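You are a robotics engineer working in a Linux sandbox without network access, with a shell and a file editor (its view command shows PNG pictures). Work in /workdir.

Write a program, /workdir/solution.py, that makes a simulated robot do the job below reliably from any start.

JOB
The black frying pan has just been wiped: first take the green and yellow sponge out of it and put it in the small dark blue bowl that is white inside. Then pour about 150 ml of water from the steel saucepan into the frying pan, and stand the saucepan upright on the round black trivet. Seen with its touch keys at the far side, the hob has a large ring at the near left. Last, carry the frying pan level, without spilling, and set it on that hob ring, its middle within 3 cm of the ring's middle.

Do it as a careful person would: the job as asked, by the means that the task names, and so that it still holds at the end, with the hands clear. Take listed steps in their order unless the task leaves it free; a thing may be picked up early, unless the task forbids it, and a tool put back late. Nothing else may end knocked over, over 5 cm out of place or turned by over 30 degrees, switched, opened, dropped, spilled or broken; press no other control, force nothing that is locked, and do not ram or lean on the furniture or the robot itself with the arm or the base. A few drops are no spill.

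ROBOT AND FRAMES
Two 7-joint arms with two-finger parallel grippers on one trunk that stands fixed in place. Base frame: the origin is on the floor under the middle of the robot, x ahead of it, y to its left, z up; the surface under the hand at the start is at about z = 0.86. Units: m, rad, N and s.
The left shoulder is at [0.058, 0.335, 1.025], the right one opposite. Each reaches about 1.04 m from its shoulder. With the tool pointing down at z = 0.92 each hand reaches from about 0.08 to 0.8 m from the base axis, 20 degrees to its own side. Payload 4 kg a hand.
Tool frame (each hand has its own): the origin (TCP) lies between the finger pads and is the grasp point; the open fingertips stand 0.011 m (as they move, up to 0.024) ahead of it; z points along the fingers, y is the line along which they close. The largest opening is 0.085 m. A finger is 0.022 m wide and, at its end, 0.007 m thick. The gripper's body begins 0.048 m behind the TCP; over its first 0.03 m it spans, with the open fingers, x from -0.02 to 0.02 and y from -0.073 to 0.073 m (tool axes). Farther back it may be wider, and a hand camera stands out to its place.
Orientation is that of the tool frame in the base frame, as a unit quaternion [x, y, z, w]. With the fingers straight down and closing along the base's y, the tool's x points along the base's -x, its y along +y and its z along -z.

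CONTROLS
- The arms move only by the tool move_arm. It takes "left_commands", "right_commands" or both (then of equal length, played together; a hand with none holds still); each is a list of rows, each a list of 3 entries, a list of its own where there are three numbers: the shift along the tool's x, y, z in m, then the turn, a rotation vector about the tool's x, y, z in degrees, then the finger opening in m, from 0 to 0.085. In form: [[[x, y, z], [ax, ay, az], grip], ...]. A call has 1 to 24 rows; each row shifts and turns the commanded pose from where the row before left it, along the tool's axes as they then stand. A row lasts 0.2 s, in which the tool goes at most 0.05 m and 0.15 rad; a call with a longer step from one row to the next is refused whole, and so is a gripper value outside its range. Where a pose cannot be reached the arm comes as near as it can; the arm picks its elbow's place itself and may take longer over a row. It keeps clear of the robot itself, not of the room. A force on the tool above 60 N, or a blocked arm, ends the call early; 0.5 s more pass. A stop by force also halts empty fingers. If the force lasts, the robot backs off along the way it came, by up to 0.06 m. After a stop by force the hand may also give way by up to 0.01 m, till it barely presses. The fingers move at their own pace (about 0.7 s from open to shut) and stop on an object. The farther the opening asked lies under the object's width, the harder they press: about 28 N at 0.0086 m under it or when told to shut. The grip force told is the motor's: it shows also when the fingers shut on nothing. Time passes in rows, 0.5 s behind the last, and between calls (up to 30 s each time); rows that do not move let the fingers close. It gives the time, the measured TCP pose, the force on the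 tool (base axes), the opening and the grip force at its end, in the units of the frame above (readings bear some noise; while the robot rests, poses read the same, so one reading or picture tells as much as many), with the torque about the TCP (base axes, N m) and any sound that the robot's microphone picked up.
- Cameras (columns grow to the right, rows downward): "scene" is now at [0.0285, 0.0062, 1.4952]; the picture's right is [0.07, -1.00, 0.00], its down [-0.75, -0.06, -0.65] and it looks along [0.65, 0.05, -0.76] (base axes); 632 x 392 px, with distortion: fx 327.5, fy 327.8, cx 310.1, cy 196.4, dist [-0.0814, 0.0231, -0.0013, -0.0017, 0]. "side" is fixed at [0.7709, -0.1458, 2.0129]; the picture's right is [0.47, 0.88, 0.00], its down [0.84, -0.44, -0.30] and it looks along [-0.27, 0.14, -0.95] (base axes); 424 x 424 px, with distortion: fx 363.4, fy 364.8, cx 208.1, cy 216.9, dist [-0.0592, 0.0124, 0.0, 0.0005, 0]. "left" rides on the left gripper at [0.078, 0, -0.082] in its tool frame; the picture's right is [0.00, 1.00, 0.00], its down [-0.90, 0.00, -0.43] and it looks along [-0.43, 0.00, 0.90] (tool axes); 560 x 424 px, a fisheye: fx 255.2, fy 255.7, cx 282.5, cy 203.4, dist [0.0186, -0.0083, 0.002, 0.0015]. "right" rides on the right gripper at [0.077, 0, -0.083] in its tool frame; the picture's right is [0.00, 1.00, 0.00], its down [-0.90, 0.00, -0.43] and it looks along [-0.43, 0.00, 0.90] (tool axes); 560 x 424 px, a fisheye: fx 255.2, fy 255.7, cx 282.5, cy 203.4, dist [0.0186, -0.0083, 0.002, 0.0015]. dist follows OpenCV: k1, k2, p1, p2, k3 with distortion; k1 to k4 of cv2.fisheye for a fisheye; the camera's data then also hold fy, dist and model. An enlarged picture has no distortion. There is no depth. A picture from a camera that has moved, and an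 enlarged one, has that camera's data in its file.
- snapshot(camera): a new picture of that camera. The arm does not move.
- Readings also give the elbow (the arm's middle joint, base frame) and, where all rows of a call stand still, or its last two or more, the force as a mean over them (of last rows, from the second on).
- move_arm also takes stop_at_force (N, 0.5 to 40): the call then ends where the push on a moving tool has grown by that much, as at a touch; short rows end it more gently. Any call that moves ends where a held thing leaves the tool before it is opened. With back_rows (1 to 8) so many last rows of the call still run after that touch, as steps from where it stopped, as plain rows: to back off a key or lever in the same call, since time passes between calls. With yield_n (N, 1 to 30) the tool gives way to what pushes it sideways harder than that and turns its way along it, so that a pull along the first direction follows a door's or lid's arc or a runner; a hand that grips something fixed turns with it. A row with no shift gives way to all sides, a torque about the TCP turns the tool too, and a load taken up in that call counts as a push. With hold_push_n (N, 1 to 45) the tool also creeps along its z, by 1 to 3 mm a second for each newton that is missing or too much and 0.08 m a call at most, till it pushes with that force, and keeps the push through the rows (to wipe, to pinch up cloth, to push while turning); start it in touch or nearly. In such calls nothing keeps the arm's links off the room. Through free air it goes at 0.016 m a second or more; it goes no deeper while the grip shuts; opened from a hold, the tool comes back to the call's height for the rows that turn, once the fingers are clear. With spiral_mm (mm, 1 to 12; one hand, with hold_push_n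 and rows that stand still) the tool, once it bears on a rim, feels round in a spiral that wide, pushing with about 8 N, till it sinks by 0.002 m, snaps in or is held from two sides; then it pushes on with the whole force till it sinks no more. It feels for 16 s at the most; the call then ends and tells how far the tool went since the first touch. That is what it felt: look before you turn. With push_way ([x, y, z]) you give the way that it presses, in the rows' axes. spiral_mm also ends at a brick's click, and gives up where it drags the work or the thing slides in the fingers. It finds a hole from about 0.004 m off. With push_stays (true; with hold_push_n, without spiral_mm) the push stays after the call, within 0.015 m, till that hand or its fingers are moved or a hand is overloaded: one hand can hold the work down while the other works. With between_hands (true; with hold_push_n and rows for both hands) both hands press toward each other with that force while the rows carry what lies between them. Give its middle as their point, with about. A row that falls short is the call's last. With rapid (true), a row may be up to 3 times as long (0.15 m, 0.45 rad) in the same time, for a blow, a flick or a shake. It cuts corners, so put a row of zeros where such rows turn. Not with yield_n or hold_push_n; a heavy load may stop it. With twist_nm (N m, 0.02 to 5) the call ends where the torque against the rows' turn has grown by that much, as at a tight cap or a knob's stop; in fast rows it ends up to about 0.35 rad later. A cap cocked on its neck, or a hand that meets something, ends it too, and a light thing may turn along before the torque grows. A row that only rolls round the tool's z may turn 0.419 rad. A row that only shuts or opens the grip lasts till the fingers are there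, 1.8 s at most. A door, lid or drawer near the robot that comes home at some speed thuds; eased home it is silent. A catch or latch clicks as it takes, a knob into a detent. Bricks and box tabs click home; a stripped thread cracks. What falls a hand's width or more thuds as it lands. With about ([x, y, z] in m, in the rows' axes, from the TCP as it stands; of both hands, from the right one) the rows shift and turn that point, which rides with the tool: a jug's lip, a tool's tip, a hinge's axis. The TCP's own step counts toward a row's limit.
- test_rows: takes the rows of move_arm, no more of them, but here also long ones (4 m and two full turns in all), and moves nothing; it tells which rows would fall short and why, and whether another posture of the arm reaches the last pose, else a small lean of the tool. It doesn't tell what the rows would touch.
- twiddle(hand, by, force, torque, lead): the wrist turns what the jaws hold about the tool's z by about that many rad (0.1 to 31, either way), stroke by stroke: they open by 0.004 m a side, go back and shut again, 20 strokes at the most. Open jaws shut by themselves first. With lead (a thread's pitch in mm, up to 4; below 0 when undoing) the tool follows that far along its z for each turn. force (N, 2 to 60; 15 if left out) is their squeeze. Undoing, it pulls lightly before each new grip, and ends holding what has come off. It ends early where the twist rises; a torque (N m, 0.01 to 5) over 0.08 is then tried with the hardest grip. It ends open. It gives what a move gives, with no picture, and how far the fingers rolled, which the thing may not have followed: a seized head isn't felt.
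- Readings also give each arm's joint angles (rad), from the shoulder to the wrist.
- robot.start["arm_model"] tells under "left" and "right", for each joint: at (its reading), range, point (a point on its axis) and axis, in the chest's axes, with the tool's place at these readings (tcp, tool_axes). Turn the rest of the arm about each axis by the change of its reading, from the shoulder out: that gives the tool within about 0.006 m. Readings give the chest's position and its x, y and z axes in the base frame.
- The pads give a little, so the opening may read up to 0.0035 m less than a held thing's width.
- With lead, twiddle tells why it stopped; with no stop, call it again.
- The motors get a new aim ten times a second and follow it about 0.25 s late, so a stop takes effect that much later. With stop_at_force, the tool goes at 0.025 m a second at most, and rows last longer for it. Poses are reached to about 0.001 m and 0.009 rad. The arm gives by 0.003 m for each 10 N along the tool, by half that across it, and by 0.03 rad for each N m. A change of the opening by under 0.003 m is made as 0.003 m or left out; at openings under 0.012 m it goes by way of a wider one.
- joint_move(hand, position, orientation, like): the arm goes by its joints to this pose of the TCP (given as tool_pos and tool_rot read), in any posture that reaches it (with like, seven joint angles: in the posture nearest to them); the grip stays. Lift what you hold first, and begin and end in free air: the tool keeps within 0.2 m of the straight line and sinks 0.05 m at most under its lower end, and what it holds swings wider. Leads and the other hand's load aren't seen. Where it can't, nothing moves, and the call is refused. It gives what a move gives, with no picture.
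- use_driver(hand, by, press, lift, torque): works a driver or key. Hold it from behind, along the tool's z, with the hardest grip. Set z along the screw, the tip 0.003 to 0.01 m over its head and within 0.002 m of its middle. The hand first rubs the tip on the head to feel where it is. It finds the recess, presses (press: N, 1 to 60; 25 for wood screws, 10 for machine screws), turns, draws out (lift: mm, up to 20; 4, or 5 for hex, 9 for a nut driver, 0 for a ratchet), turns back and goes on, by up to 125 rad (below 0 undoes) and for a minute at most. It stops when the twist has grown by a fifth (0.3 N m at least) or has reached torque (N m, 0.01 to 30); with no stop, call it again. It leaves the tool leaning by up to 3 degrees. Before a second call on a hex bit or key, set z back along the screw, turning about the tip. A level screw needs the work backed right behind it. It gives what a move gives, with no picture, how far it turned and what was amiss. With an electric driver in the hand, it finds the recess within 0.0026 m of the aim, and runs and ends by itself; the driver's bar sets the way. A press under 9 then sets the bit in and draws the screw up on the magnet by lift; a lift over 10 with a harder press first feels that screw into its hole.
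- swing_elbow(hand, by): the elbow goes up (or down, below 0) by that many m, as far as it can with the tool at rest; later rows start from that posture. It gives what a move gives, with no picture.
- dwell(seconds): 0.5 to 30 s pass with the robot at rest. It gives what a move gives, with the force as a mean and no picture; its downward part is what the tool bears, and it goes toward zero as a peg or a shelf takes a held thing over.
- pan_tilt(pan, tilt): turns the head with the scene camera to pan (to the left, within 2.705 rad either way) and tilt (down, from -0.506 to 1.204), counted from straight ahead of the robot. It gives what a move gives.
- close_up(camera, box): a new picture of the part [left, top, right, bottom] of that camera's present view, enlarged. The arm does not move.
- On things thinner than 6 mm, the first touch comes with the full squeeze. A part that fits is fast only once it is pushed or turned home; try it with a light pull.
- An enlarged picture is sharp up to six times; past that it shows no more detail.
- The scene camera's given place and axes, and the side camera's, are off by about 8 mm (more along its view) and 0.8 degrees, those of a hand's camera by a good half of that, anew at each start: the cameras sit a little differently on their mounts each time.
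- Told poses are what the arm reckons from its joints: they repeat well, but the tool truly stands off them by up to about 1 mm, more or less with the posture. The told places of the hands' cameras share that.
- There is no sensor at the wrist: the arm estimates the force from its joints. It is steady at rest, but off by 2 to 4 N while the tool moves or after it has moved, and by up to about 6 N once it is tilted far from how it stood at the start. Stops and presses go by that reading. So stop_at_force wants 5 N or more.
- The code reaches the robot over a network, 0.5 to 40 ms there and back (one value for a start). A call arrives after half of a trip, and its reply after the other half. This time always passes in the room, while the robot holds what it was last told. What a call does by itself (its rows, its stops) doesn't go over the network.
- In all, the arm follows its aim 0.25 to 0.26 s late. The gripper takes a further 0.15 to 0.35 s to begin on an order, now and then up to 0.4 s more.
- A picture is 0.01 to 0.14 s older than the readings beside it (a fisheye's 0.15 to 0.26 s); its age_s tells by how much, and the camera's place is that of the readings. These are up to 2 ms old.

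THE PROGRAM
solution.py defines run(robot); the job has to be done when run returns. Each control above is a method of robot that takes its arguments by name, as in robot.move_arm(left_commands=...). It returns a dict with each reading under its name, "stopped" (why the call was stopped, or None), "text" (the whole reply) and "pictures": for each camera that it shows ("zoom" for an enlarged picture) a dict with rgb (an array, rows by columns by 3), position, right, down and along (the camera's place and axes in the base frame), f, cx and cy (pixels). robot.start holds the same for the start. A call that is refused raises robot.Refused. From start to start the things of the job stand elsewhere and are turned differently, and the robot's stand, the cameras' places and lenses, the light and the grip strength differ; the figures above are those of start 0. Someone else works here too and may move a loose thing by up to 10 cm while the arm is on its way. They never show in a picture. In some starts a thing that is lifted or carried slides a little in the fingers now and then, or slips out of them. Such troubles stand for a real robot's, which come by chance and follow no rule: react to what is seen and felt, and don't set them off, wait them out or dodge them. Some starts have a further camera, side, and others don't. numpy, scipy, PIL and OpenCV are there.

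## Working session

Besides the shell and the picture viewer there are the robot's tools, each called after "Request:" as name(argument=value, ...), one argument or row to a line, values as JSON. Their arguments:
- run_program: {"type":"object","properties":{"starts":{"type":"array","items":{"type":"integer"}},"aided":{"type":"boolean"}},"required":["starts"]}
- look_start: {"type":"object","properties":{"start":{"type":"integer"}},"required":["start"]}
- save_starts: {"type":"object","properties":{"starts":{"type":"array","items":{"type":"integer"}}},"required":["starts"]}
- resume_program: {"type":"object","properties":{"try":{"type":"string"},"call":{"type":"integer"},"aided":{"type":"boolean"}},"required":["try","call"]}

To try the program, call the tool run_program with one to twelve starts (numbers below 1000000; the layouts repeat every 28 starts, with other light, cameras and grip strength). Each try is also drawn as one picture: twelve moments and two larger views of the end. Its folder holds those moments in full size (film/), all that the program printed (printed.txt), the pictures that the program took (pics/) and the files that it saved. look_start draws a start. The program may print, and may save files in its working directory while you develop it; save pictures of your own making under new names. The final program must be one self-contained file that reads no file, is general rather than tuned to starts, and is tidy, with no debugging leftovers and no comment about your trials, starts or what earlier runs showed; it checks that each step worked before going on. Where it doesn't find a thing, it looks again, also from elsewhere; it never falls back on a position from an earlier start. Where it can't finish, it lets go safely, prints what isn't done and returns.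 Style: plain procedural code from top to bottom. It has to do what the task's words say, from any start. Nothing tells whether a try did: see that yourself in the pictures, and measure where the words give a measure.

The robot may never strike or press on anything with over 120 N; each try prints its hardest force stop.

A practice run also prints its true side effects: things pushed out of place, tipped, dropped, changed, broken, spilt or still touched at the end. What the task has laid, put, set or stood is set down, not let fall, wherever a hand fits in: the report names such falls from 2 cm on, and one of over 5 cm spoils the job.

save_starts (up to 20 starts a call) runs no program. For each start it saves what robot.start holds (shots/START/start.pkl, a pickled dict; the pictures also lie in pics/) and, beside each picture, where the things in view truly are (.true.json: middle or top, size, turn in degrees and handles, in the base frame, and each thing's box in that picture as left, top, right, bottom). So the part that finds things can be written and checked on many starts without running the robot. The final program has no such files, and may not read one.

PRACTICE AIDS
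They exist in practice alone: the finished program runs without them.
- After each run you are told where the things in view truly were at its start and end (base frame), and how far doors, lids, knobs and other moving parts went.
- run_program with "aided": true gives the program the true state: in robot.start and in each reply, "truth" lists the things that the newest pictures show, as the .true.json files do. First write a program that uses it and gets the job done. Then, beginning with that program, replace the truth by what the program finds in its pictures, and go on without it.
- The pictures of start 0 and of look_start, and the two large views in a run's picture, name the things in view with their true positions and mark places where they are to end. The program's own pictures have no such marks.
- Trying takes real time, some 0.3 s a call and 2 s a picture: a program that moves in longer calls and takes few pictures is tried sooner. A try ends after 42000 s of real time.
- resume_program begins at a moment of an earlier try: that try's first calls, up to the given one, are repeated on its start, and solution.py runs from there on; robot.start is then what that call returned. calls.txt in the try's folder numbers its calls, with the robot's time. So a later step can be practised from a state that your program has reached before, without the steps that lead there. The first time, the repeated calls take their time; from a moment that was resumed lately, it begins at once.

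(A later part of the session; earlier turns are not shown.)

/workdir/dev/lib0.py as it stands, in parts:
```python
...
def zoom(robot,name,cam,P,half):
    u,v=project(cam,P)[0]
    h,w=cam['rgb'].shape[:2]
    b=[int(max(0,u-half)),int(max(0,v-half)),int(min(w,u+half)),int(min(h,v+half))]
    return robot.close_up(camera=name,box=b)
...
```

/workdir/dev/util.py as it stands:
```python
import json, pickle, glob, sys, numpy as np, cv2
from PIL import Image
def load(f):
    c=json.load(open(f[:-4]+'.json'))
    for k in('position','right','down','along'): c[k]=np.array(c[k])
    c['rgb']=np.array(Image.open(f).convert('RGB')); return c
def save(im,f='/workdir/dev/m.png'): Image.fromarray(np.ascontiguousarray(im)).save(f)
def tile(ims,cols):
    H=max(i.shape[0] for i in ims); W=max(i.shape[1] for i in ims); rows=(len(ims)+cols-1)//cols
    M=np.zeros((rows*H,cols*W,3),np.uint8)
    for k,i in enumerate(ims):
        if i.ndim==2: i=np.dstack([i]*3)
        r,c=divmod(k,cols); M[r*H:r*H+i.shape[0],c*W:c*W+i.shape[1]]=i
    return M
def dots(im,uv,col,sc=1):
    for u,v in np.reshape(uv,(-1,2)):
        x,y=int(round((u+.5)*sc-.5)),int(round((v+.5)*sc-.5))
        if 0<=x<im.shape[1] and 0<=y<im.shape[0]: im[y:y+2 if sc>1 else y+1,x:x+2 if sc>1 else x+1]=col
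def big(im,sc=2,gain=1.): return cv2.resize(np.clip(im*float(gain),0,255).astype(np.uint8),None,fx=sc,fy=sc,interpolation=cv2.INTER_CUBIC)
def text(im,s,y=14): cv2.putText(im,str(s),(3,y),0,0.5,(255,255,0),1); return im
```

Request:
run_program(
  starts=[56,58,60,61,88,86,64,65,89,68,92,96],
  aided=true,
)

```text
start 56: the program ran to its end; ended at 101 s after 45 calls; force stops 0; side effects: none; picture: runs/020_start56/film.png
truly, at the start (base frame, m): sponge middle [0.596, 0.075, 0.886]; navy flowered bowl middle [0.939, 0.106, 0.89], turned 13.0 degrees; saucepan middle [0.59, -0.303, 0.909], turned -90.0 degrees; frying pan middle [0.621, 0.145, 0.903], turned 70.0 degrees; trivet top [0.331, -0.236, 0.878], turned -46.0 degrees; hob back right ring top [0.398, 0.37, 0.866], turned 90.0 degrees; trivet middle [0.331, -0.236, 0.869], turned -46.0 degrees; hob one zone key middle [0.764, 0.232, 0.866], slid to -0.0 (shut 0.0, open 0.002); hob plus key middle [0.764, 0.172, 0.866], slid to -0.0 (shut 0.0, open 0.002); hob two zone key middle [0.764, 0.272, 0.866], slid to -0.0 (shut 0.0, open 0.002); hob minus key middle [0.764, 0.132, 0.866], slid to -0.0 (shut 0.0, open 0.002); hob three zone key middle [0.764, 0.312, 0.866], slid to -0.0 (shut 0.0, open 0.002); hob power key middle [0.764, 0.092, 0.866], slid to -0.0 (shut 0.0, open 0.002)
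truly, at the end (base frame, m): sponge middle [0.952, 0.104, 0.915]; navy flowered bowl middle [0.939, 0.106, 0.89], turned 13.0 degrees; saucepan middle [0.585, -0.176, 0.909], turned -14.0 degrees; frying pan middle [0.616, 0.153, 0.903], turned 75.0 degrees; trivet top [0.331, -0.236, 0.878], turned -46.0 degrees; hob back right ring top [0.398, 0.37, 0.866], turned 90.0 degrees; hob one zone key middle [0.764, 0.232, 0.866], slid to -0.0 (shut 0.0, open 0.002); hob plus key middle [0.764, 0.172, 0.866], slid to -0.0 (shut 0.0, open 0.002); hob two zone key middle [0.764, 0.272, 0.866], slid to -0.0 (shut 0.0, open 0.002); hob minus key middle [0.764, 0.132, 0.866], slid to -0.0 (shut 0.0, open 0.002); hob three zone key middle [0.764, 0.312, 0.866], slid to -0.0 (shut 0.0, open 0.002); hob power key middle [0.764, 0.092, 0.866], slid to -0.0 (shut 0.0, open 0.002); hob four zone key middle [0.764, 0.352, 0.866], slid to -0.0 (shut 0.0, open 0.002); trivet middle [0.331, -0.236, 0.869], turned -46.0 degrees; meat pie middle [0.448, -0.472, 0.881], turned 90.0 degrees
truly, parts that move: hob one zone key slides from 0 (shut) to 2 (open) mm: -0 at the start, -0 to -0 on the way, -0 at the end; hob plus key slides from 0 (shut) to 2 (open) mm: -0 at the start, -0 to -0 on the way, -0 at the end; hob two zone key slides from 0 (shut) to 2 (open) mm: -0 at the start, -0 to -0 on the way, -0 at the end; hob minus key slides from 0 (shut) to 2 (open) mm: -0 at the start, -0 to -0 on the way, -0 at the end; hob three zone key slides from 0 (shut) to 2 (open) mm: -0 at the start, -0 to -0 on the way, -0 at the end; hob power key slides from 0 (shut) to 2 (open) mm: -0 at the start, -0 to -0 on the way, -0 at the end; hob four zone key slides from 0 (shut) to 2 (open) mm: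 -0 at the start, -0 to -0 on the way, -0 at the end
While pouring the water and standing the saucepan on the trivet: the arm fell short.
While letting go: stopped in row 9 (right hand): the held thing left the tool; the commanded pose is now the measured one.
While letting go: stopped in row 8 (left hand): the held thing left the tool; the commanded pose is now the measured one.
real 1015

start 58: the program ran to its end; ended at 144 s after 92 calls; force stops 0; side effects: saucepan is still touched; picture: runs/020_start58/film.png
truly, at the start (base frame, m): sponge middle [0.596, 0.025, 0.886]; navy flowered bowl middle [0.891, -0.307, 0.89], turned 50.0 degrees; saucepan middle [0.59, -0.353, 0.909], turned -90.0 degrees; frying pan middle [0.621, 0.095, 0.903], turned 70.0 degrees; trivet top [0.358, -0.259, 0.878], turned -98.0 degrees; hob back right ring top [0.398, 0.32, 0.866], turned 90.0 degrees; trivet middle [0.358, -0.259, 0.869], turned -98.0 degrees; meat pie middle [0.448, -0.522, 0.881], turned 90.0 degrees
truly, at the end (base frame, m): sponge middle [0.904, -0.307, 0.915]; navy flowered bowl middle [0.891, -0.307, 0.89], turned 50.0 degrees; saucepan middle [0.661, 0.127, 1.061], turned 71.0 degrees; frying pan middle [0.622, 0.097, 0.903], turned 71.0 degrees; trivet top [0.358, -0.259, 0.878], turned -98.0 degrees; hob back right ring top [0.398, 0.32, 0.866], turned 90.0 degrees; hob plus key middle [0.764, 0.122, 0.866], slid to -0.0 (shut 0.0, open 0.002); hob one zone key middle [0.764, 0.182, 0.866], slid to -0.0 (shut 0.0, open 0.002); hob minus key middle [0.764, 0.082, 0.866], slid to -0.0 (shut 0.0, open 0.002); hob two zone key middle [0.764, 0.222, 0.866], slid to -0.0 (shut 0.0, open 0.002); hob power key middle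 [0.764, 0.042, 0.866], slid to -0.0 (shut 0.0, open 0.002); hob three zone key middle [0.764, 0.262, 0.866], slid to -0.0 (shut 0.0, open 0.002); hob four zone key middle [0.764, 0.302, 0.866], slid to -0.0 (shut 0.0, open 0.002); trivet middle [0.358, -0.259, 0.869], turned -98.0 degrees
truly, parts that move: hob power key slides from 0 (shut) to 2 (open) mm: -0 at the start, -0 to -0 on the way, -0 at the end; hob minus key slides from 0 (shut) to 2 (open) mm: -0 at the start, -0 to -0 on the way, -0 at the end; hob plus key slides from 0 (shut) to 2 (open) mm: -0 at the start, -0 to -0 on the way, -0 at the end; hob one zone key slides from 0 (shut) to 2 (open) mm: -0 at the start, -0 to -0 on the way, -0 at the end; hob two zone key slides from 0 (shut) to 2 (open) mm: -0 at the start, -0 to -0 on the way, -0 at the end; hob three zone key slides from 0 (shut) to 2 (open) mm: -0 at the start, -0 to -0 on the way, -0 at the end; hob four zone key slides from 0 (shut) to 2 (open) mm: -0 at the start, -0 to -0 on the way, -0 at the end
real 1706

start 60: the program ran to its end; ended at 154 s after 100 calls; force stops 0; side effects: saucepan is still touched; picture: runs/020_start60/film.png
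truly, at the start (base frame, m): sponge middle [0.546, -0.025, 0.886]; navy flowered bowl middle [0.797, -0.381, 0.89], turned -135.0 degrees; saucepan middle [0.54, -0.403, 0.909], turned -90.0 degrees; frying pan middle [0.571, 0.045, 0.903], turned 70.0 degrees; trivet top [0.254, -0.3, 0.878], turned 177.0 degrees; hob back right ring top [0.348, 0.27, 0.866], turned 90.0 degrees; trivet middle [0.254, -0.3, 0.869], turned 177.0 degrees
truly, at the end (base frame, m): sponge middle [0.812, -0.38, 0.915]; navy flowered bowl middle [0.797, -0.381, 0.89], turned -135.0 degrees; saucepan middle [0.615, 0.068, 1.056], turned 70.0 degrees; frying pan middle [0.571, 0.043, 0.903], turned 68.0 degrees; trivet top [0.254, -0.3, 0.878], turned 177.0 degrees; hob back right ring top [0.348, 0.27, 0.866], turned 90.0 degrees; hob plus key middle [0.714, 0.072, 0.866], slid to -0.0 (shut 0.0, open 0.002); hob one zone key middle [0.714, 0.132, 0.866], slid to -0.0 (shut 0.0, open 0.002); hob minus key middle [0.714, 0.032, 0.866], slid to -0.0 (shut 0.0, open 0.002); hob two zone key middle [0.714, 0.172, 0.866], slid to -0.0 (shut 0.0, open 0.002); hob power key middle [0.714, -0.008, 0.866], slid to -0.0 (shut 0.0, open 0.002); hob three zone key middle [0.714, 0.212, 0.866], slid to -0.0 (shut 0.0, open 0.002); hob four zone key middle [0.714, 0.252, 0.866], slid to -0.0 (shut 0.0, open 0.002)
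truly, parts that move: hob power key slides from 0 (shut) to 2 (open) mm: -0 at the start, -0 to -0 on the way, -0 at the end; hob minus key slides from 0 (shut) to 2 (open) mm: -0 at the start, -0 to -0 on the way, -0 at the end; hob plus key slides from 0 (shut) to 2 (open) mm: -0 at the start, -0 to -0 on the way, -0 at the end; hob one zone key slides from 0 (shut) to 2 (open) mm: -0 at the start, -0 to -0 on the way, -0 at the end; hob two zone key slides from 0 (shut) to 2 (open) mm: -0 at the start, -0 to -0 on the way, -0 at the end; hob three zone key slides from 0 (shut) to 2 (open) mm: -0 at the start, -0 to -0 on the way, -0 at the end; hob four zone key slides from 0 (shut) to 2 (open) mm: -0 at the start, -0 to -0 on the way, -0 at the end
real 2324

start 61: the program ran to its end; ended at 157 s after 100 calls; force stops 0; side effects: saucepan is still touched; picture: runs/020_start61/film.png
truly, at the start (base frame, m): sponge middle [0.546, -0.025, 0.886]; navy flowered bowl middle [0.811, -0.447, 0.89], turned -56.0 degrees; saucepan middle [0.54, -0.403, 0.909], turned -90.0 degrees; frying pan middle [0.571, 0.045, 0.903], turned 70.0 degrees; trivet top [0.308, -0.346, 0.878], turned -46.0 degrees; hob back right ring top [0.348, 0.27, 0.866], turned 90.0 degrees; trivet middle [0.308, -0.346, 0.869], turned -46.0 degrees; meat pie middle [0.398, -0.572, 0.881], turned 90.0 degrees
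truly, at the end (base frame, m): sponge middle [0.822, -0.449, 0.914]; navy flowered bowl middle [0.811, -0.447, 0.89], turned -56.0 degrees; saucepan middle [0.645, 0.041, 1.054], turned 70.0 degrees; frying pan middle [0.574, 0.057, 0.903], turned 78.0 degrees; trivet top [0.308, -0.346, 0.878], turned -46.0 degrees; hob back right ring top [0.348, 0.27, 0.866], turned 90.0 degrees; hob plus key middle [0.714, 0.072, 0.866], slid to -0.0 (shut 0.0, open 0.002); hob one zone key middle [0.714, 0.132, 0.866], slid to -0.0 (shut 0.0, open 0.002); hob minus key middle [0.714, 0.032, 0.866], slid to -0.0 (shut 0.0, open 0.002); hob two zone key middle [0.714, 0.172, 0.866], slid to -0.0 (shut 0.0, open 0.002); hob power key middle [0.714, -0.008, 0.866], slid to -0.0 (shut 0.0, open 0.002); hob three zone key middle [0.714, 0.212, 0.866], slid to -0.0 (shut 0.0, open 0.002); hob four zone key middle [0.714, 0.252, 0.866], slid to -0.0 (shut 0.0, open 0.002)
truly, parts that move: hob power key slides from 0 (shut) to 2 (open) mm: -0 at the start, -0 to -0 on the way, -0 at the end; hob minus key slides from 0 (shut) to 2 (open) mm: -0 at the start, -0 to -0 on the way, -0 at the end; hob plus key slides from 0 (shut) to 2 (open) mm: -0 at the start, -0 to -0 on the way, -0 at the end; hob one zone key slides from 0 (shut) to 2 (open) mm: -0 at the start, -0 to -0 on the way, -0 at the end; hob two zone key slides from 0 (shut) to 2 (open) mm: -0 at the start, -0 to -0 on the way, -0 at the end; hob three zone key slides from 0 (shut) to 2 (open) mm: -0 at the start, -0 to -0 on the way, -0 at the end; hob four zone key slides from 0 (shut) to 2 (open) mm: -0 at the start, -0 to -0 on the way, -0 at the end
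real 2705

start 88: the program ran to its end; ended at 159 s after 103 calls; force stops 0; side effects: saucepan is still touched; picture: runs/020_start88/film.png
truly, at the start (base frame, m): sponge middle [0.546, -0.025, 0.886]; navy flowered bowl middle [0.797, -0.381, 0.89], turned -135.0 degrees; saucepan middle [0.54, -0.403, 0.909], turned -90.0 degrees; frying pan middle [0.571, 0.045, 0.903], turned 70.0 degrees; trivet top [0.254, -0.3, 0.878], turned 177.0 degrees; hob back right ring top [0.348, 0.27, 0.866], turned 90.0 degrees; trivet middle [0.254, -0.3, 0.869], turned 177.0 degrees; meat pie middle [0.398, -0.572, 0.881], turned 90.0 degrees
truly, at the end (base frame, m): sponge middle [0.811, -0.38, 0.915]; navy flowered bowl middle [0.797, -0.381, 0.89], turned -135.0 degrees; saucepan middle [0.645, 0.027, 1.051], turned 70.0 degrees; frying pan middle [0.572, 0.04, 0.903], turned 71.0 degrees; trivet top [0.254, -0.3, 0.878], turned 177.0 degrees; hob back right ring top [0.348, 0.27, 0.866], turned 90.0 degrees; hob plus key middle [0.714, 0.072, 0.866], slid to -0.0 (shut 0.0, open 0.002); hob minus key middle [0.714, 0.032, 0.866], slid to -0.0 (shut 0.0, open 0.002); hob one zone key middle [0.714, 0.132, 0.866], slid to -0.0 (shut 0.0, open 0.002); hob power key middle [0.714, -0.008, 0.866], slid to -0.0 (shut 0.0, open 0.002); hob two zone key middle [0.714, 0.172, 0.866], slid to -0.0 (shut 0.0, open 0.002); hob three zone key middle [0.714, 0.212, 0.866], slid to -0.0 (shut 0.0, open 0.002); hob four zone key middle [0.714, 0.252, 0.866], slid to -0.0 (shut 0.0, open 0.002)
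truly, parts that move: hob one zone key slides from 0 (shut) to 2 (open) mm: -0 at the start, -0 to -0 on the way, -0 at the end; hob two zone key slides from 0 (shut) to 2 (open) mm: -0 at the start, -0 to -0 on the way, -0 at the end; hob three zone key slides from 0 (shut) to 2 (open) mm: -0 at the start, -0 to -0 on the way, -0 at the end; hob four zone key slides from 0 (shut) to 2 (open) mm: -0 at the start, -0 to -0 on the way, -0 at the end; hob power key slides from 0 (shut) to 2 (open) mm: -0 at the start, -0 to -0 on the way, -0 at the end; hob minus key slides from 0 (shut) to 2 (open) mm: -0 at the start, -0 to -0 on the way, -0 at the end; hob plus key slides from 0 (shut) to 2 (open) mm: -0 at the start, -0 to -0 on the way, -0 at the end
real 2446

start 86: the program ran to its end; ended at 152 s after 94 calls; force stops 0; side effects: saucepan is still touched; picture: runs/020_start86/film.png
truly, at the start (base frame, m): sponge middle [0.596, 0.024, 0.886]; navy flowered bowl middle [0.891, -0.307, 0.89], turned 50.0 degrees; saucepan middle [0.59, -0.353, 0.909], turned -90.0 degrees; frying pan middle [0.621, 0.095, 0.903], turned 70.0 degrees; trivet top [0.358, -0.259, 0.878], turned -98.0 degrees; hob back right ring top [0.398, 0.32, 0.866], turned 90.0 degrees; trivet middle [0.358, -0.259, 0.869], turned -98.0 degrees
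truly, at the end (base frame, m): sponge middle [0.903, -0.307, 0.915]; navy flowered bowl middle [0.891, -0.307, 0.89], turned 50.0 degrees; saucepan middle [0.691, 0.09, 1.059], turned 72.0 degrees; frying pan middle [0.625, 0.098, 0.903], turned 76.0 degrees; trivet top [0.358, -0.259, 0.878], turned -98.0 degrees; hob back right ring top [0.398, 0.32, 0.866], turned 90.0 degrees; hob plus key middle [0.764, 0.122, 0.866], slid to -0.0 (shut 0.0, open 0.002); hob one zone key middle [0.764, 0.182, 0.866], slid to -0.0 (shut 0.0, open 0.002); hob minus key middle [0.764, 0.082, 0.866], slid to -0.0 (shut 0.0, open 0.002); hob two zone key middle [0.764, 0.222, 0.866], slid to -0.0 (shut 0.0, open 0.002); hob power key middle [0.764, 0.042, 0.866], slid to -0.0 (shut 0.0, open 0.002); hob three zone key middle [0.764, 0.262, 0.866], slid to -0.0 (shut 0.0, open 0.002); hob four zone key middle [0.764, 0.302, 0.866], slid to -0.0 (shut 0.0, open 0.002); trivet middle [0.358, -0.259, 0.869], turned -98.0 degrees
truly, parts that move: hob power key slides from 0 (shut) to 2 (open) mm: -0 at the start, -0 to -0 on the way, -0 at the end; hob minus key slides from 0 (shut) to 2 (open) mm: -0 at the start, -0 to -0 on the way, -0 at the end; hob plus key slides from 0 (shut) to 2 (open) mm: -0 at the start, -0 to -0 on the way, -0 at the end; hob one zone key slides from 0 (shut) to 2 (open) mm: -0 at the start, -0 to -0 on the way, -0 at the end; hob two zone key slides from 0 (shut) to 2 (open) mm: -0 at the start, -0 to -0 on the way, -0 at the end; hob four zone key slides from 0 (shut) to 2 (open) mm: -0 at the start, -0 to -0 on the way, -0 at the end; hob three zone key slides from 0 (shut) to 2 (open) mm: -0 at the start, -0 to -0 on the way, -0 at the end
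real 2129

start 64: the program ran to its end; ended at 163 s after 115 calls; force stops 0; side effects: saucepan is still touched; picture: runs/020_start64/film.png
truly, at the start (base frame, m): sponge middle [0.546, -0.026, 0.886]; navy flowered bowl middle [0.931, -0.039, 0.89], turned -8.0 degrees; saucepan middle [0.54, -0.403, 0.909], turned -90.0 degrees; frying pan middle [0.571, 0.045, 0.903], turned 70.0 degrees; trivet top [0.265, -0.284, 0.878], turned -174.0 degrees; hob back right ring top [0.348, 0.27, 0.866], turned 90.0 degrees; trivet middle [0.265, -0.284, 0.869], turned -174.0 degrees; hob one zone key middle [0.714, 0.132, 0.866], slid to -0.0 (shut 0.0, open 0.002); hob plus key middle [0.714, 0.072, 0.866], slid to -0.0 (shut 0.0, open 0.002); hob two zone key middle [0.714, 0.172, 0.866], slid to -0.0 (shut 0.0, open 0.002); hob minus key middle [0.714, 0.032, 0.866], slid to -0.0 (shut 0.0, open 0.002); hob three zone key middle [0.714, 0.212, 0.866], slid to -0.0 (shut 0.0, open 0.002); hob power key middle [0.714, -0.008, 0.866], slid to -0.0 (shut 0.0, open 0.002)
truly, at the end (base frame, m): sponge middle [0.943, -0.036, 0.915]; navy flowered bowl middle [0.931, -0.039, 0.89], turned -8.0 degrees; saucepan middle [0.63, 0.049, 1.058], turned 72.0 degrees; frying pan middle [0.571, 0.045, 0.903], turned 70.0 degrees; trivet top [0.265, -0.284, 0.878], turned -174.0 degrees; hob back right ring top [0.348, 0.27, 0.866], turned 90.0 degrees; hob plus key middle [0.714, 0.072, 0.866], slid to -0.0 (shut 0.0, open 0.002); hob one zone key middle [0.714, 0.132, 0.866], slid to -0.0 (shut 0.0, open 0.002); hob minus key middle [0.714, 0.032, 0.866], slid to -0.0 (shut 0.0, open 0.002); hob two zone key middle [0.714, 0.172, 0.866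], slid to -0.0 (shut 0.0, open 0.002); hob power key middle [0.714, -0.008, 0.866], slid to -0.0 (shut 0.0, open 0.002); hob three zone key middle [0.714, 0.212, 0.866], slid to -0.0 (shut 0.0, open 0.002); hob four zone key middle [0.714, 0.252, 0.866], slid to -0.0 (shut 0.0, open 0.002); trivet middle [0.265, -0.284, 0.869], turned -174.0 degrees
truly, parts that move: hob one zone key slides from 0 (shut) to 2 (open) mm: -0 at the start, -0 to -0 on the way, -0 at the end; hob plus key slides from 0 (shut) to 2 (open) mm: -0 at the start, -0 to -0 on the way, -0 at the end; hob two zone key slides from 0 (shut) to 2 (open) mm: -0 at the start, -0 to -0 on the way, -0 at the end; hob minus key slides from 0 (shut) to 2 (open) mm: -0 at the start, -0 to -0 on the way, -0 at the end; hob three zone key slides from 0 (shut) to 2 (open) mm: -0 at the start, -0 to -0 on the way, -0 at the end; hob power key slides from 0 (shut) to 2 (open) mm: -0 at the start, -0 to -0 on the way, -0 at the end; hob four zone key slides from 0 (shut) to 2 (open) mm: -0 at the start, -0 to -0 on the way, -0 at the end
real 3111

start 65: the program ran to its end; ended at 156 s after 100 calls; force stops 0; side effects: saucepan is still touched; picture: runs/020_start65/film.png
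truly, at the start (base frame, m): sponge middle [0.596, 0.025, 0.886]; navy flowered bowl middle [0.915, -0.185, 0.89], turned -113.0 degrees; saucepan middle [0.59, -0.353, 0.909], turned -90.0 degrees; frying pan middle [0.621, 0.095, 0.903], turned 70.0 degrees; trivet top [0.317, -0.241, 0.878], turned 167.0 degrees; hob back right ring top [0.398, 0.32, 0.866], turned 90.0 degrees; trivet middle [0.317, -0.241, 0.869], turned 167.0 degrees; hob plus key middle [0.764, 0.122, 0.866], slid to -0.0 (shut 0.0, open 0.002); hob minus key middle [0.764, 0.082, 0.866], slid to -0.0 (shut 0.0, open 0.002); hob one zone key middle [0.764, 0.182, 0.866], slid to -0.0 (shut 0.0, open 0.002); hob power key middle [0.764, 0.042, 0.866], slid to -0.0 (shut 0.0, open 0.002); hob two zone key middle [0.764, 0.222, 0.866], slid to -0.0 (shut 0.0, open 0.002); hob three zone key middle [0.764, 0.262, 0.866], slid to -0.0 (shut 0.0, open 0.002); hob four zone key middle [0.764, 0.302, 0.866], slid to -0.0 (shut 0.0, open 0.002)
truly, at the end (base frame, m): sponge middle [0.931, -0.183, 0.916]; navy flowered bowl middle [0.915, -0.185, 0.89], turned -114.0 degrees; saucepan middle [0.691, 0.078, 1.054], turned 70.0 degrees; frying pan middle [0.619, 0.095, 0.903], turned 68.0 degrees; trivet top [0.317, -0.241, 0.878], turned 167.0 degrees; hob back right ring top [0.398, 0.32, 0.866], turned 90.0 degrees; hob plus key middle [0.764, 0.122, 0.866], slid to -0.0 (shut 0.0, open 0.002); hob one zone key middle [0.764, 0.182, 0.866], slid to -0.0 (shut 0.0, open 0.002); hob minus key middle [0.764, 0.082, 0.866], slid to -0.0 (shut 0.0, open 0.002); hob power key middle [0.764, 0.042, 0.866], slid to -0.0 (shut 0.0, open 0.002); hob two zone key middle [0.764, 0.222, 0.866], slid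 to -0.0 (shut 0.0, open 0.002); hob three zone key middle [0.764, 0.262, 0.866], slid to -0.0 (shut 0.0, open 0.002); hob four zone key middle [0.764, 0.302, 0.866], slid to -0.0 (shut 0.0, open 0.002); trivet middle [0.317, -0.241, 0.869], turned 167.0 degrees
truly, parts that move: hob plus key slides from 0 (shut) to 2 (open) mm: -0 at the start, -0 to -0 on the way, -0 at the end; hob minus key slides from 0 (shut) to 2 (open) mm: -0 at the start, -0 to -0 on the way, -0 at the end; hob one zone key slides from 0 (shut) to 2 (open) mm: -0 at the start, -0 to -0 on the way, -0 at the end; hob power key slides from 0 (shut) to 2 (open) mm: -0 at the start, -0 to -0 on the way, -0 at the end; hob two zone key slides from 0 (shut) to 2 (open) mm: -0 at the start, -0 to -0 on the way, -0 at the end; hob three zone key slides from 0 (shut) to 2 (open) mm: -0 at the start, -0 to -0 on the way, -0 at the end; hob four zone key slides from 0 (shut) to 2 (open) mm: -0 at the start, -0 to -0 on the way, -0 at the end
real 2585

start 89: the program ran to its end; ended at 154 s after 101 calls; force stops 0; side effects: saucepan is still touched; picture: runs/020_start89/film.png
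truly, at the start (base frame, m): sponge middle [0.546, -0.025, 0.886]; navy flowered bowl middle [0.811, -0.447, 0.89], turned -56.0 degrees; saucepan middle [0.54, -0.403, 0.909], turned -90.0 degrees; frying pan middle [0.571, 0.045, 0.903], turned 70.0 degrees; trivet top [0.308, -0.346, 0.878], turned -46.0 degrees; hob back right ring top [0.348, 0.27, 0.866], turned 90.0 degrees; trivet middle [0.308, -0.346, 0.869], turned -46.0 degrees; meat pie middle [0.398, -0.572, 0.881], turned 90.0 degrees
truly, at the end (base frame, m): sponge middle [0.824, -0.455, 0.914]; navy flowered bowl middle [0.813, -0.452, 0.89], turned -62.0 degrees; saucepan middle [0.631, 0.042, 1.053], turned 72.0 degrees; frying pan middle [0.568, 0.055, 0.903], turned 69.0 degrees; trivet top [0.308, -0.346, 0.878], turned -46.0 degrees; hob back right ring top [0.348, 0.27, 0.866], turned 90.0 degrees; hob plus key middle [0.714, 0.072, 0.866], slid to -0.0 (shut 0.0, open 0.002); hob one zone key middle [0.714, 0.132, 0.866], slid to -0.0 (shut 0.0, open 0.002); hob minus key middle [0.714, 0.032, 0.866], slid to -0.0 (shut 0.0, open 0.002); hob two zone key middle [0.714, 0.172, 0.866], slid to -0.0 (shut 0.0, open 0.002); hob power key middle [0.714, -0.008, 0.866], slid to -0.0 (shut 0.0, open 0.002); hob three zone key middle [0.714, 0.212, 0.866], slid to -0.0 (shut 0.0, open 0.002); hob four zone key middle [0.714, 0.252, 0.866], slid to -0.0 (shut 0.0, open 0.002)
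truly, parts that move: hob power key slides from 0 (shut) to 2 (open) mm: -0 at the start, -0 to -0 on the way, -0 at the end; hob minus key slides from 0 (shut) to 2 (open) mm: -0 at the start, -0 to -0 on the way, -0 at the end; hob plus key slides from 0 (shut) to 2 (open) mm: -0 at the start, -0 to -0 on the way, -0 at the end; hob one zone key slides from 0 (shut) to 2 (open) mm: -0 at the start, -0 to -0 on the way, -0 at the end; hob two zone key slides from 0 (shut) to 2 (open) mm: -0 at the start, -0 to -0 on the way, -0 at the end; hob three zone key slides from 0 (shut) to 2 (open) mm: -0 at the start, -0 to -0 on the way, -0 at the end; hob four zone key slides from 0 (shut) to 2 (open) mm: -0 at the start, -0 to -0 on the way, -0 at the end
real 2566

start 68: the program ran to its end; ended at 154 s after 94 calls; force stops 0; side effects: saucepan is still touched; picture: runs/020_start68/film.png
truly, at the start (base frame, m): sponge middle [0.546, 0.025, 0.886]; navy flowered bowl middle [0.838, -0.31, 0.89], turned 108.0 degrees; saucepan middle [0.54, -0.353, 0.909], turned -90.0 degrees; frying pan middle [0.571, 0.095, 0.903], turned 70.0 degrees; trivet top [0.251, -0.328, 0.878], turned 87.0 degrees; hob back right ring top [0.348, 0.32, 0.866], turned 90.0 degrees; trivet middle [0.251, -0.328, 0.869], turned 87.0 degrees; meat pie middle [0.398, -0.522, 0.881], turned 90.0 degrees
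truly, at the end (base frame, m): sponge middle [0.852, -0.308, 0.916]; navy flowered bowl middle [0.838, -0.31, 0.89], turned 108.0 degrees; saucepan middle [0.635, 0.093, 1.059], turned 75.0 degrees; frying pan middle [0.572, 0.098, 0.903], turned 72.0 degrees; trivet top [0.251, -0.328, 0.878], turned 87.0 degrees; hob back right ring top [0.348, 0.32, 0.866], turned 90.0 degrees; hob plus key middle [0.714, 0.122, 0.866], slid to -0.0 (shut 0.0, open 0.002); hob one zone key middle [0.714, 0.182, 0.866], slid to -0.0 (shut 0.0, open 0.002); hob minus key middle [0.714, 0.082, 0.866], slid to -0.0 (shut 0.0, open 0.002); hob two zone key middle [0.714, 0.222, 0.866], slid to -0.0 (shut 0.0, open 0.002); hob power key middle [0.714, 0.042, 0.866], slid to -0.0 (shut 0.0, open 0.002); hob three zone key middle [0.714, 0.262, 0.866], slid to -0.0 (shut 0.0, open 0.002); hob four zone key middle [0.714, 0.302, 0.866], slid to -0.0 (shut 0.0, open 0.002)
truly, parts that move: hob power key slides from 0 (shut) to 2 (open) mm: -0 at the start, -0 to -0 on the way, -0 at the end; hob minus key slides from 0 (shut) to 2 (open) mm: -0 at the start, -0 to -0 on the way, -0 at the end; hob plus key slides from 0 (shut) to 2 (open) mm: -0 at the start, -0 to -0 on the way, -0 at the end; hob one zone key slides from 0 (shut) to 2 (open) mm: -0 at the start, -0 to -0 on the way, -0 at the end; hob two zone key slides from 0 (shut) to 2 (open) mm: -0 at the start, -0 to -0 on the way, -0 at the end; hob three zone key slides from 0 (shut) to 2 (open) mm: -0 at the start, -0 to -0 on the way, -0 at the end; hob four zone key slides from 0 (shut) to 2 (open) mm: -0 at the start, -0 to -0 on the way, -0 at the end
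real 2398

start 92: the program ran to its end; ended at 133 s after 70 calls; force stops 0; side effects: spilled 55 ml or g; saucepan is still touched; something was spilt; picture: runs/020_start92/film.png
truly, at the start (base frame, m): sponge middle [0.546, -0.026, 0.886]; navy flowered bowl middle [0.931, -0.039, 0.89], turned -8.0 degrees; saucepan middle [0.54, -0.403, 0.909], turned -90.0 degrees; frying pan middle [0.571, 0.045, 0.903], turned 70.0 degrees; trivet top [0.265, -0.284, 0.878], turned -174.0 degrees; hob back right ring top [0.348, 0.27, 0.866], turned 90.0 degrees; trivet middle [0.265, -0.284, 0.869], turned -174.0 degrees
truly, at the end (base frame, m): sponge middle [0.944, -0.03, 0.915]; navy flowered bowl middle [0.934, -0.037, 0.89], turned 1.0 degrees; saucepan middle [0.615, 0.074, 1.058], turned 71.0 degrees; frying pan middle [0.571, 0.045, 0.903], turned 70.0 degrees; trivet top [0.265, -0.284, 0.878], turned -174.0 degrees; hob back right ring top [0.348, 0.27, 0.866], turned 90.0 degrees; hob minus key middle [0.714, 0.032, 0.866], slid to -0.0 (shut 0.0, open 0.002); hob plus key middle [0.714, 0.072, 0.866], slid to -0.0 (shut 0.0, open 0.002); hob power key middle [0.714, -0.008, 0.866], slid to -0.0 (shut 0.0, open 0.002); hob one zone key middle [0.714, 0.132, 0.866], slid to -0.0 (shut 0.0, open 0.002); hob two zone key middle [0.714, 0.172, 0.866], slid to -0.0 (shut 0.0, open 0.002); hob three zone key middle [0.714, 0.212, 0.866], slid to -0.0 (shut 0.0, open 0.002); hob four zone key middle [0.714, 0.252, 0.866], slid to -0.0 (shut 0.0, open 0.002)
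truly, parts that move: hob power key slides from 0 (shut) to 2 (open) mm: -0 at the start, -0 to -0 on the way, -0 at the end; hob minus key slides from 0 (shut) to 2 (open) mm: -0 at the start, -0 to -0 on the way, -0 at the end; hob plus key slides from 0 (shut) to 2 (open) mm: -0 at the start, -0 to -0 on the way, -0 at the end; hob one zone key slides from 0 (shut) to 2 (open) mm: -0 at the start, -0 to -0 on the way, -0 at the end; hob two zone key slides from 0 (shut) to 2 (open) mm: -0 at the start, -0 to -0 on the way, -0 at the end; hob three zone key slides from 0 (shut) to 2 (open) mm: -0 at the start, -0 to -0 on the way, -0 at the end; hob four zone key slides from 0 (shut) to 2 (open) mm: -0 at the start, -0 to -0 on the way, -0 at the end
real 2204

start 96: the program ran to its end; ended at 150 s after 91 calls; force stops 0; side effects: spilled 5 ml or g; saucepan is still touched; something was spilt; picture: runs/020_start96/film.png
truly, at the start (base frame, m): sponge middle [0.546, 0.025, 0.886]; navy flowered bowl middle [0.838, -0.31, 0.89], turned 108.0 degrees; saucepan middle [0.54, -0.353, 0.909], turned -90.0 degrees; frying pan middle [0.571, 0.095, 0.903], turned 70.0 degrees; trivet top [0.251, -0.328, 0.878], turned 87.0 degrees; hob back right ring top [0.348, 0.32, 0.866], turned 90.0 degrees; trivet middle [0.251, -0.328, 0.869], turned 87.0 degrees
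truly, at the end (base frame, m): sponge middle [0.85, -0.309, 0.915]; navy flowered bowl middle [0.838, -0.31, 0.89], turned 108.0 degrees; saucepan middle [0.629, 0.096, 1.066], turned 75.0 degrees; frying pan middle [0.574, 0.096, 0.903], turned 74.0 degrees; trivet top [0.251, -0.328, 0.878], turned 87.0 degrees; hob back right ring top [0.348, 0.32, 0.866], turned 90.0 degrees; hob plus key middle [0.714, 0.122, 0.866], slid to -0.0 (shut 0.0, open 0.002); hob minus key middle [0.714, 0.082, 0.866], slid to -0.0 (shut 0.0, open 0.002); hob one zone key middle [0.714, 0.182, 0.866], slid to -0.0 (shut 0.0, open 0.002); hob power key middle [0.714, 0.042, 0.866], slid to -0.0 (shut 0.0, open 0.002); hob two zone key middle [0.714, 0.222, 0.866], slid to -0.0 (shut 0.0, open 0.002); hob three zone key middle [0.714, 0.262, 0.866], slid to -0.0 (shut 0.0, open 0.002); hob four zone key middle [0.714, 0.302, 0.866], slid to -0.0 (shut 0.0, open 0.002)
truly, parts that move: hob power key slides from 0 (shut) to 2 (open) mm: -0 at the start, -0 to -0 on the way, -0 at the end; hob minus key slides from 0 (shut) to 2 (open) mm: -0 at the start, -0 to -0 on the way, -0 at the end; hob plus key slides from 0 (shut) to 2 (open) mm: -0 at the start, -0 to -0 on the way, -0 at the end; hob one zone key slides from 0 (shut) to 2 (open) mm: -0 at the start, -0 to -0 on the way, -0 at the end; hob two zone key slides from 0 (shut) to 2 (open) mm: -0 at the start, -0 to -0 on the way, -0 at the end; hob three zone key slides from 0 (shut) to 2 (open) mm: -0 at the start, -0 to -0 on the way, -0 at the end; hob four zone key slides from 0 (shut) to 2 (open) mm: -0 at the start, -0 to -0 on the way, -0 at the end
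real 2323
```

```bash
cd /workdir; for s in 58 60 61 88 86 64 65 89 68 92 96; do echo == $s $(grep -E "held" runs/020_start$s/log.txt | tail -3 | sed -E 's/.*(score [0-9.]+).*(tilt [0-9.]+).*(ml [0-9]+).*/\1 \2 \3;/') $(grep zoom runs/020_start$s/log.txt | tail -7 | awk '{if(NR>1)printf "%s:%.0f ",$2,($5-r)/($3-t); t=$3;r=$5}'); done; grep -E "play|zoom" runs/020_start88/log.txt | tail -38 | cut -c1-90 | grep -v zoom; tail -12 runs/020_start56/log.txt | cut -c1-150;  python3 - <<'E'
import sys,pickle; sys.path.insert(0,'/workdir/dev')
from util import *
ims=[]
for s in (58,60,61,88,86,64,65,89,68,92,96):
    Z=[z for z in pickle.load(open(f'/workdir/runs/020_start{s}/zoom.pkl','rb')) if z[0]=='scene']
    im=cv2.imdecode(Z[-1][3],1); ims.append(text(big(im,460/im.shape[1],1.3),f'{s} {Z[-1][1]} t{Z[-1][2]}'))
save(tile(ims,4))
E
```

```text
== 58 score 0.52 tilt 23.8 ml 432; score 0.46 tilt 35.8 ml 417; score 0.47 tilt 30.1 ml 283; wait:4 wait:4 down:6 open:4 wait:3 wait:4
== 60 score 0.47 tilt 24.8 ml 457; score 0.41 tilt 34.8 ml 474; score 0.45 tilt 29.9 ml 351; wait:9 wait:5 down:6 open:5 wait:3 wait:4
== 61 score 0.45 tilt 24.9 ml 428; score 0.37 tilt 36.3 ml 408; score 0.42 tilt 29.8 ml 285; wait:41 wait:36 down:36 open:31 wait:28 wait:28
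== 88 score 0.44 tilt 25.3 ml 377; score 0.33 tilt 39.4 ml 365; score 0.39 tilt 29.9 ml 233; wait:42 wait:38 down:36 open:10 wait:3 wait:4
== 86 score 0.44 tilt 25.8 ml 371; score 0.38 tilt 38.2 ml 347; score 0.44 tilt 30.5 ml 219; wait:40 wait:36 down:44 open:6 wait:4 wait:3
== 64 score 0.50 tilt 25.8 ml 461; score 0.46 tilt 35.4 ml 469; score 0.45 tilt 30.5 ml 327; wait:38 wait:29 down:25 open:4 wait:3 wait:3
== 65 score 0.42 tilt 24.3 ml 417; score 0.32 tilt 36.2 ml 397; score 0.34 tilt 30.5 ml 267; wait:42 wait:34 down:33 open:31 wait:28 wait:23
== 89 score 0.45 tilt 24.9 ml 455; score 0.40 tilt 35.0 ml 468; score 0.41 tilt 30.8 ml 328; wait:42 wait:32 down:28 open:4 wait:3 wait:3
== 68 score 0.61 tilt 24.8 ml 401; score 0.55 tilt 36.6 ml 377; score 0.56 tilt 30.4 ml 241; wait:42 wait:38 down:37 open:31 wait:36 wait:34
== 92 score 0.49 tilt 25.0 ml 456; score 0.42 tilt 34.7 ml 455; score 0.45 tilt 30.4 ml 259; 7.7:115 7.7:101 7.7:88 back:70 wait:53 wait:52
== 96 score 0.56 tilt 25.2 ml 374; score 0.50 tilt 37.4 ml 388; score 0.52 tilt 31.0 ml 258; wait:46 wait:47 down:39 open:30 wait:33 wait:4
  play left 76.2 real 166 [-0.3, 0.2, -1.6] [0.3, 2.7, 0.1] 
  play right 80.9 real 174 [0.0, -0.6, -1.6] [0.2, 0.3, 1.1] 
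  play right 84.2 real 178 [-0.3, -0.9, -1.8] [0.9, 0.4, 2.9] 
  play right 85.9 real 182 [-0.3, -1.1, -1.8] [-0.6, 4.7, 1.7] 
  play right 87.9 real 186 [-0.2, -0.9, -1.9] [1.0, 0.9, -9.6] 
  play right 95.1 real 201 [-0.5, -1.6, -2.0] [0.5, 0.5, -9.2] 
  play right 100.0 real 212 [-0.8, -1.2, -1.6] [1.1, -1.9, -9.1] 
  play right 101.7 real 215 [-0.6, -1.4, -1.7] [-0.5, 0.6, -11.3] 
  play right 108.0 real 230 [-1.5, -1.6, -1.6] [0.2, 1.1, -8.9] 
  play right 112.1 real 272 [-1.9, -1.6, -1.7] [-0.4, -0.9, -9.2] 
  play left 114.2 real 277 [-2.0, -1.9, -5.9] [0.4, 0.4, -7.6] 
  play right 119.9 real 410 [-2.1, -1.8, -6.0] [1.2, 1.4, -7.9] 
  play right 125.5 real 698 [-2.0, -1.3, -5.9] [-0.4, 1.6, -8.7] 
  play right 127.7 real 817 [-2.1, -1.5, -5.8] [0.3, 1.0, -9.2] 
  play right 130.6 real 1047 [-1.9, -1.9, -6.1] [-0.2, 1.0, -8.2] 
  play right 132.7 real 1244 [-1.5, -1.8, -6.1] [1.7, 0.2, -7.1] 
  play right 134.9 real 1431 [-1.4, -1.9, -6.5] [0.5, 1.2, -7.6] 
  play right 137.2 real 1638 [-1.5, -1.8, -6.6] [1.1, -0.3, -6.0] 
  play right 138.6 real 1741 [-1.2, -1.8, -6.4] [1.0, 0.1, -6.2] 
  play right 139.9 real 1832 [-1.1, -1.8, -6.5] [1.0, 0.0, -6.1] 
  play right 143.5 real 2060 [-1.5, -2.1, -6.2] [1.5, -0.6, -5.1] 
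  play left 152.6 real 2409 [-0.7, -2.3, -8.0] [0.7, -0.2, -5.5] 
  play left 154.3 real 2428 [-1.5, -2.0, -2.1] [0.4, 0.3, -6.0] 
  #11 t 85 held saucepan score 0.40 change 8.4 mm 0.6 deg z 75 tilt 0.6 true 3 foot 0.884 w 0.0039 fz -8.3 ml 452 brim 40.6
  play right 90.8 real 315 [2.0, 0.9, 4.0] [7.7, -22.8, 9.3] the arm fell short
While pouring the water and standing the saucepan on the trivet: the arm fell short.
  play right 93.2 real 495 [2.1, -1.0, 2.2] [-2.1, -1.5, -0.3] stopped in row 9 (right hand): the held thing left the tool; the commanded pose is now 
While letting go: stopped in row 9 (right hand): the held thing left the tool; the commanded pose is now the measured one.
  play right 94.9 real 616 [1.3, -1.5, 2.4] [-2.9, -0.6, 1.1] 
  grip 0.04 0.0399 0.1 [0.03, 0.541, -0.267, 1.377, 0.127, 1.232, 0.133]
  play right 97.0 real 756 [0.9, -1.0, 2.3] [0.6, 0.5, -1.0] 
  play right 98.7 real 879 [1.0, -0.6, 2.6] [-0.1, -1.4, -1.8] 
  play left 100.5 real 1015 [-0.8, 2.0, 1.3] [0.0, -1.2, -1.9] stopped in row 8 (left hand): the held thing left the tool; the commanded pose is now t
While letting go: stopped in row 8 (left hand): the held thing left the tool; the commanded pose is now the measured one.
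real 1015
```

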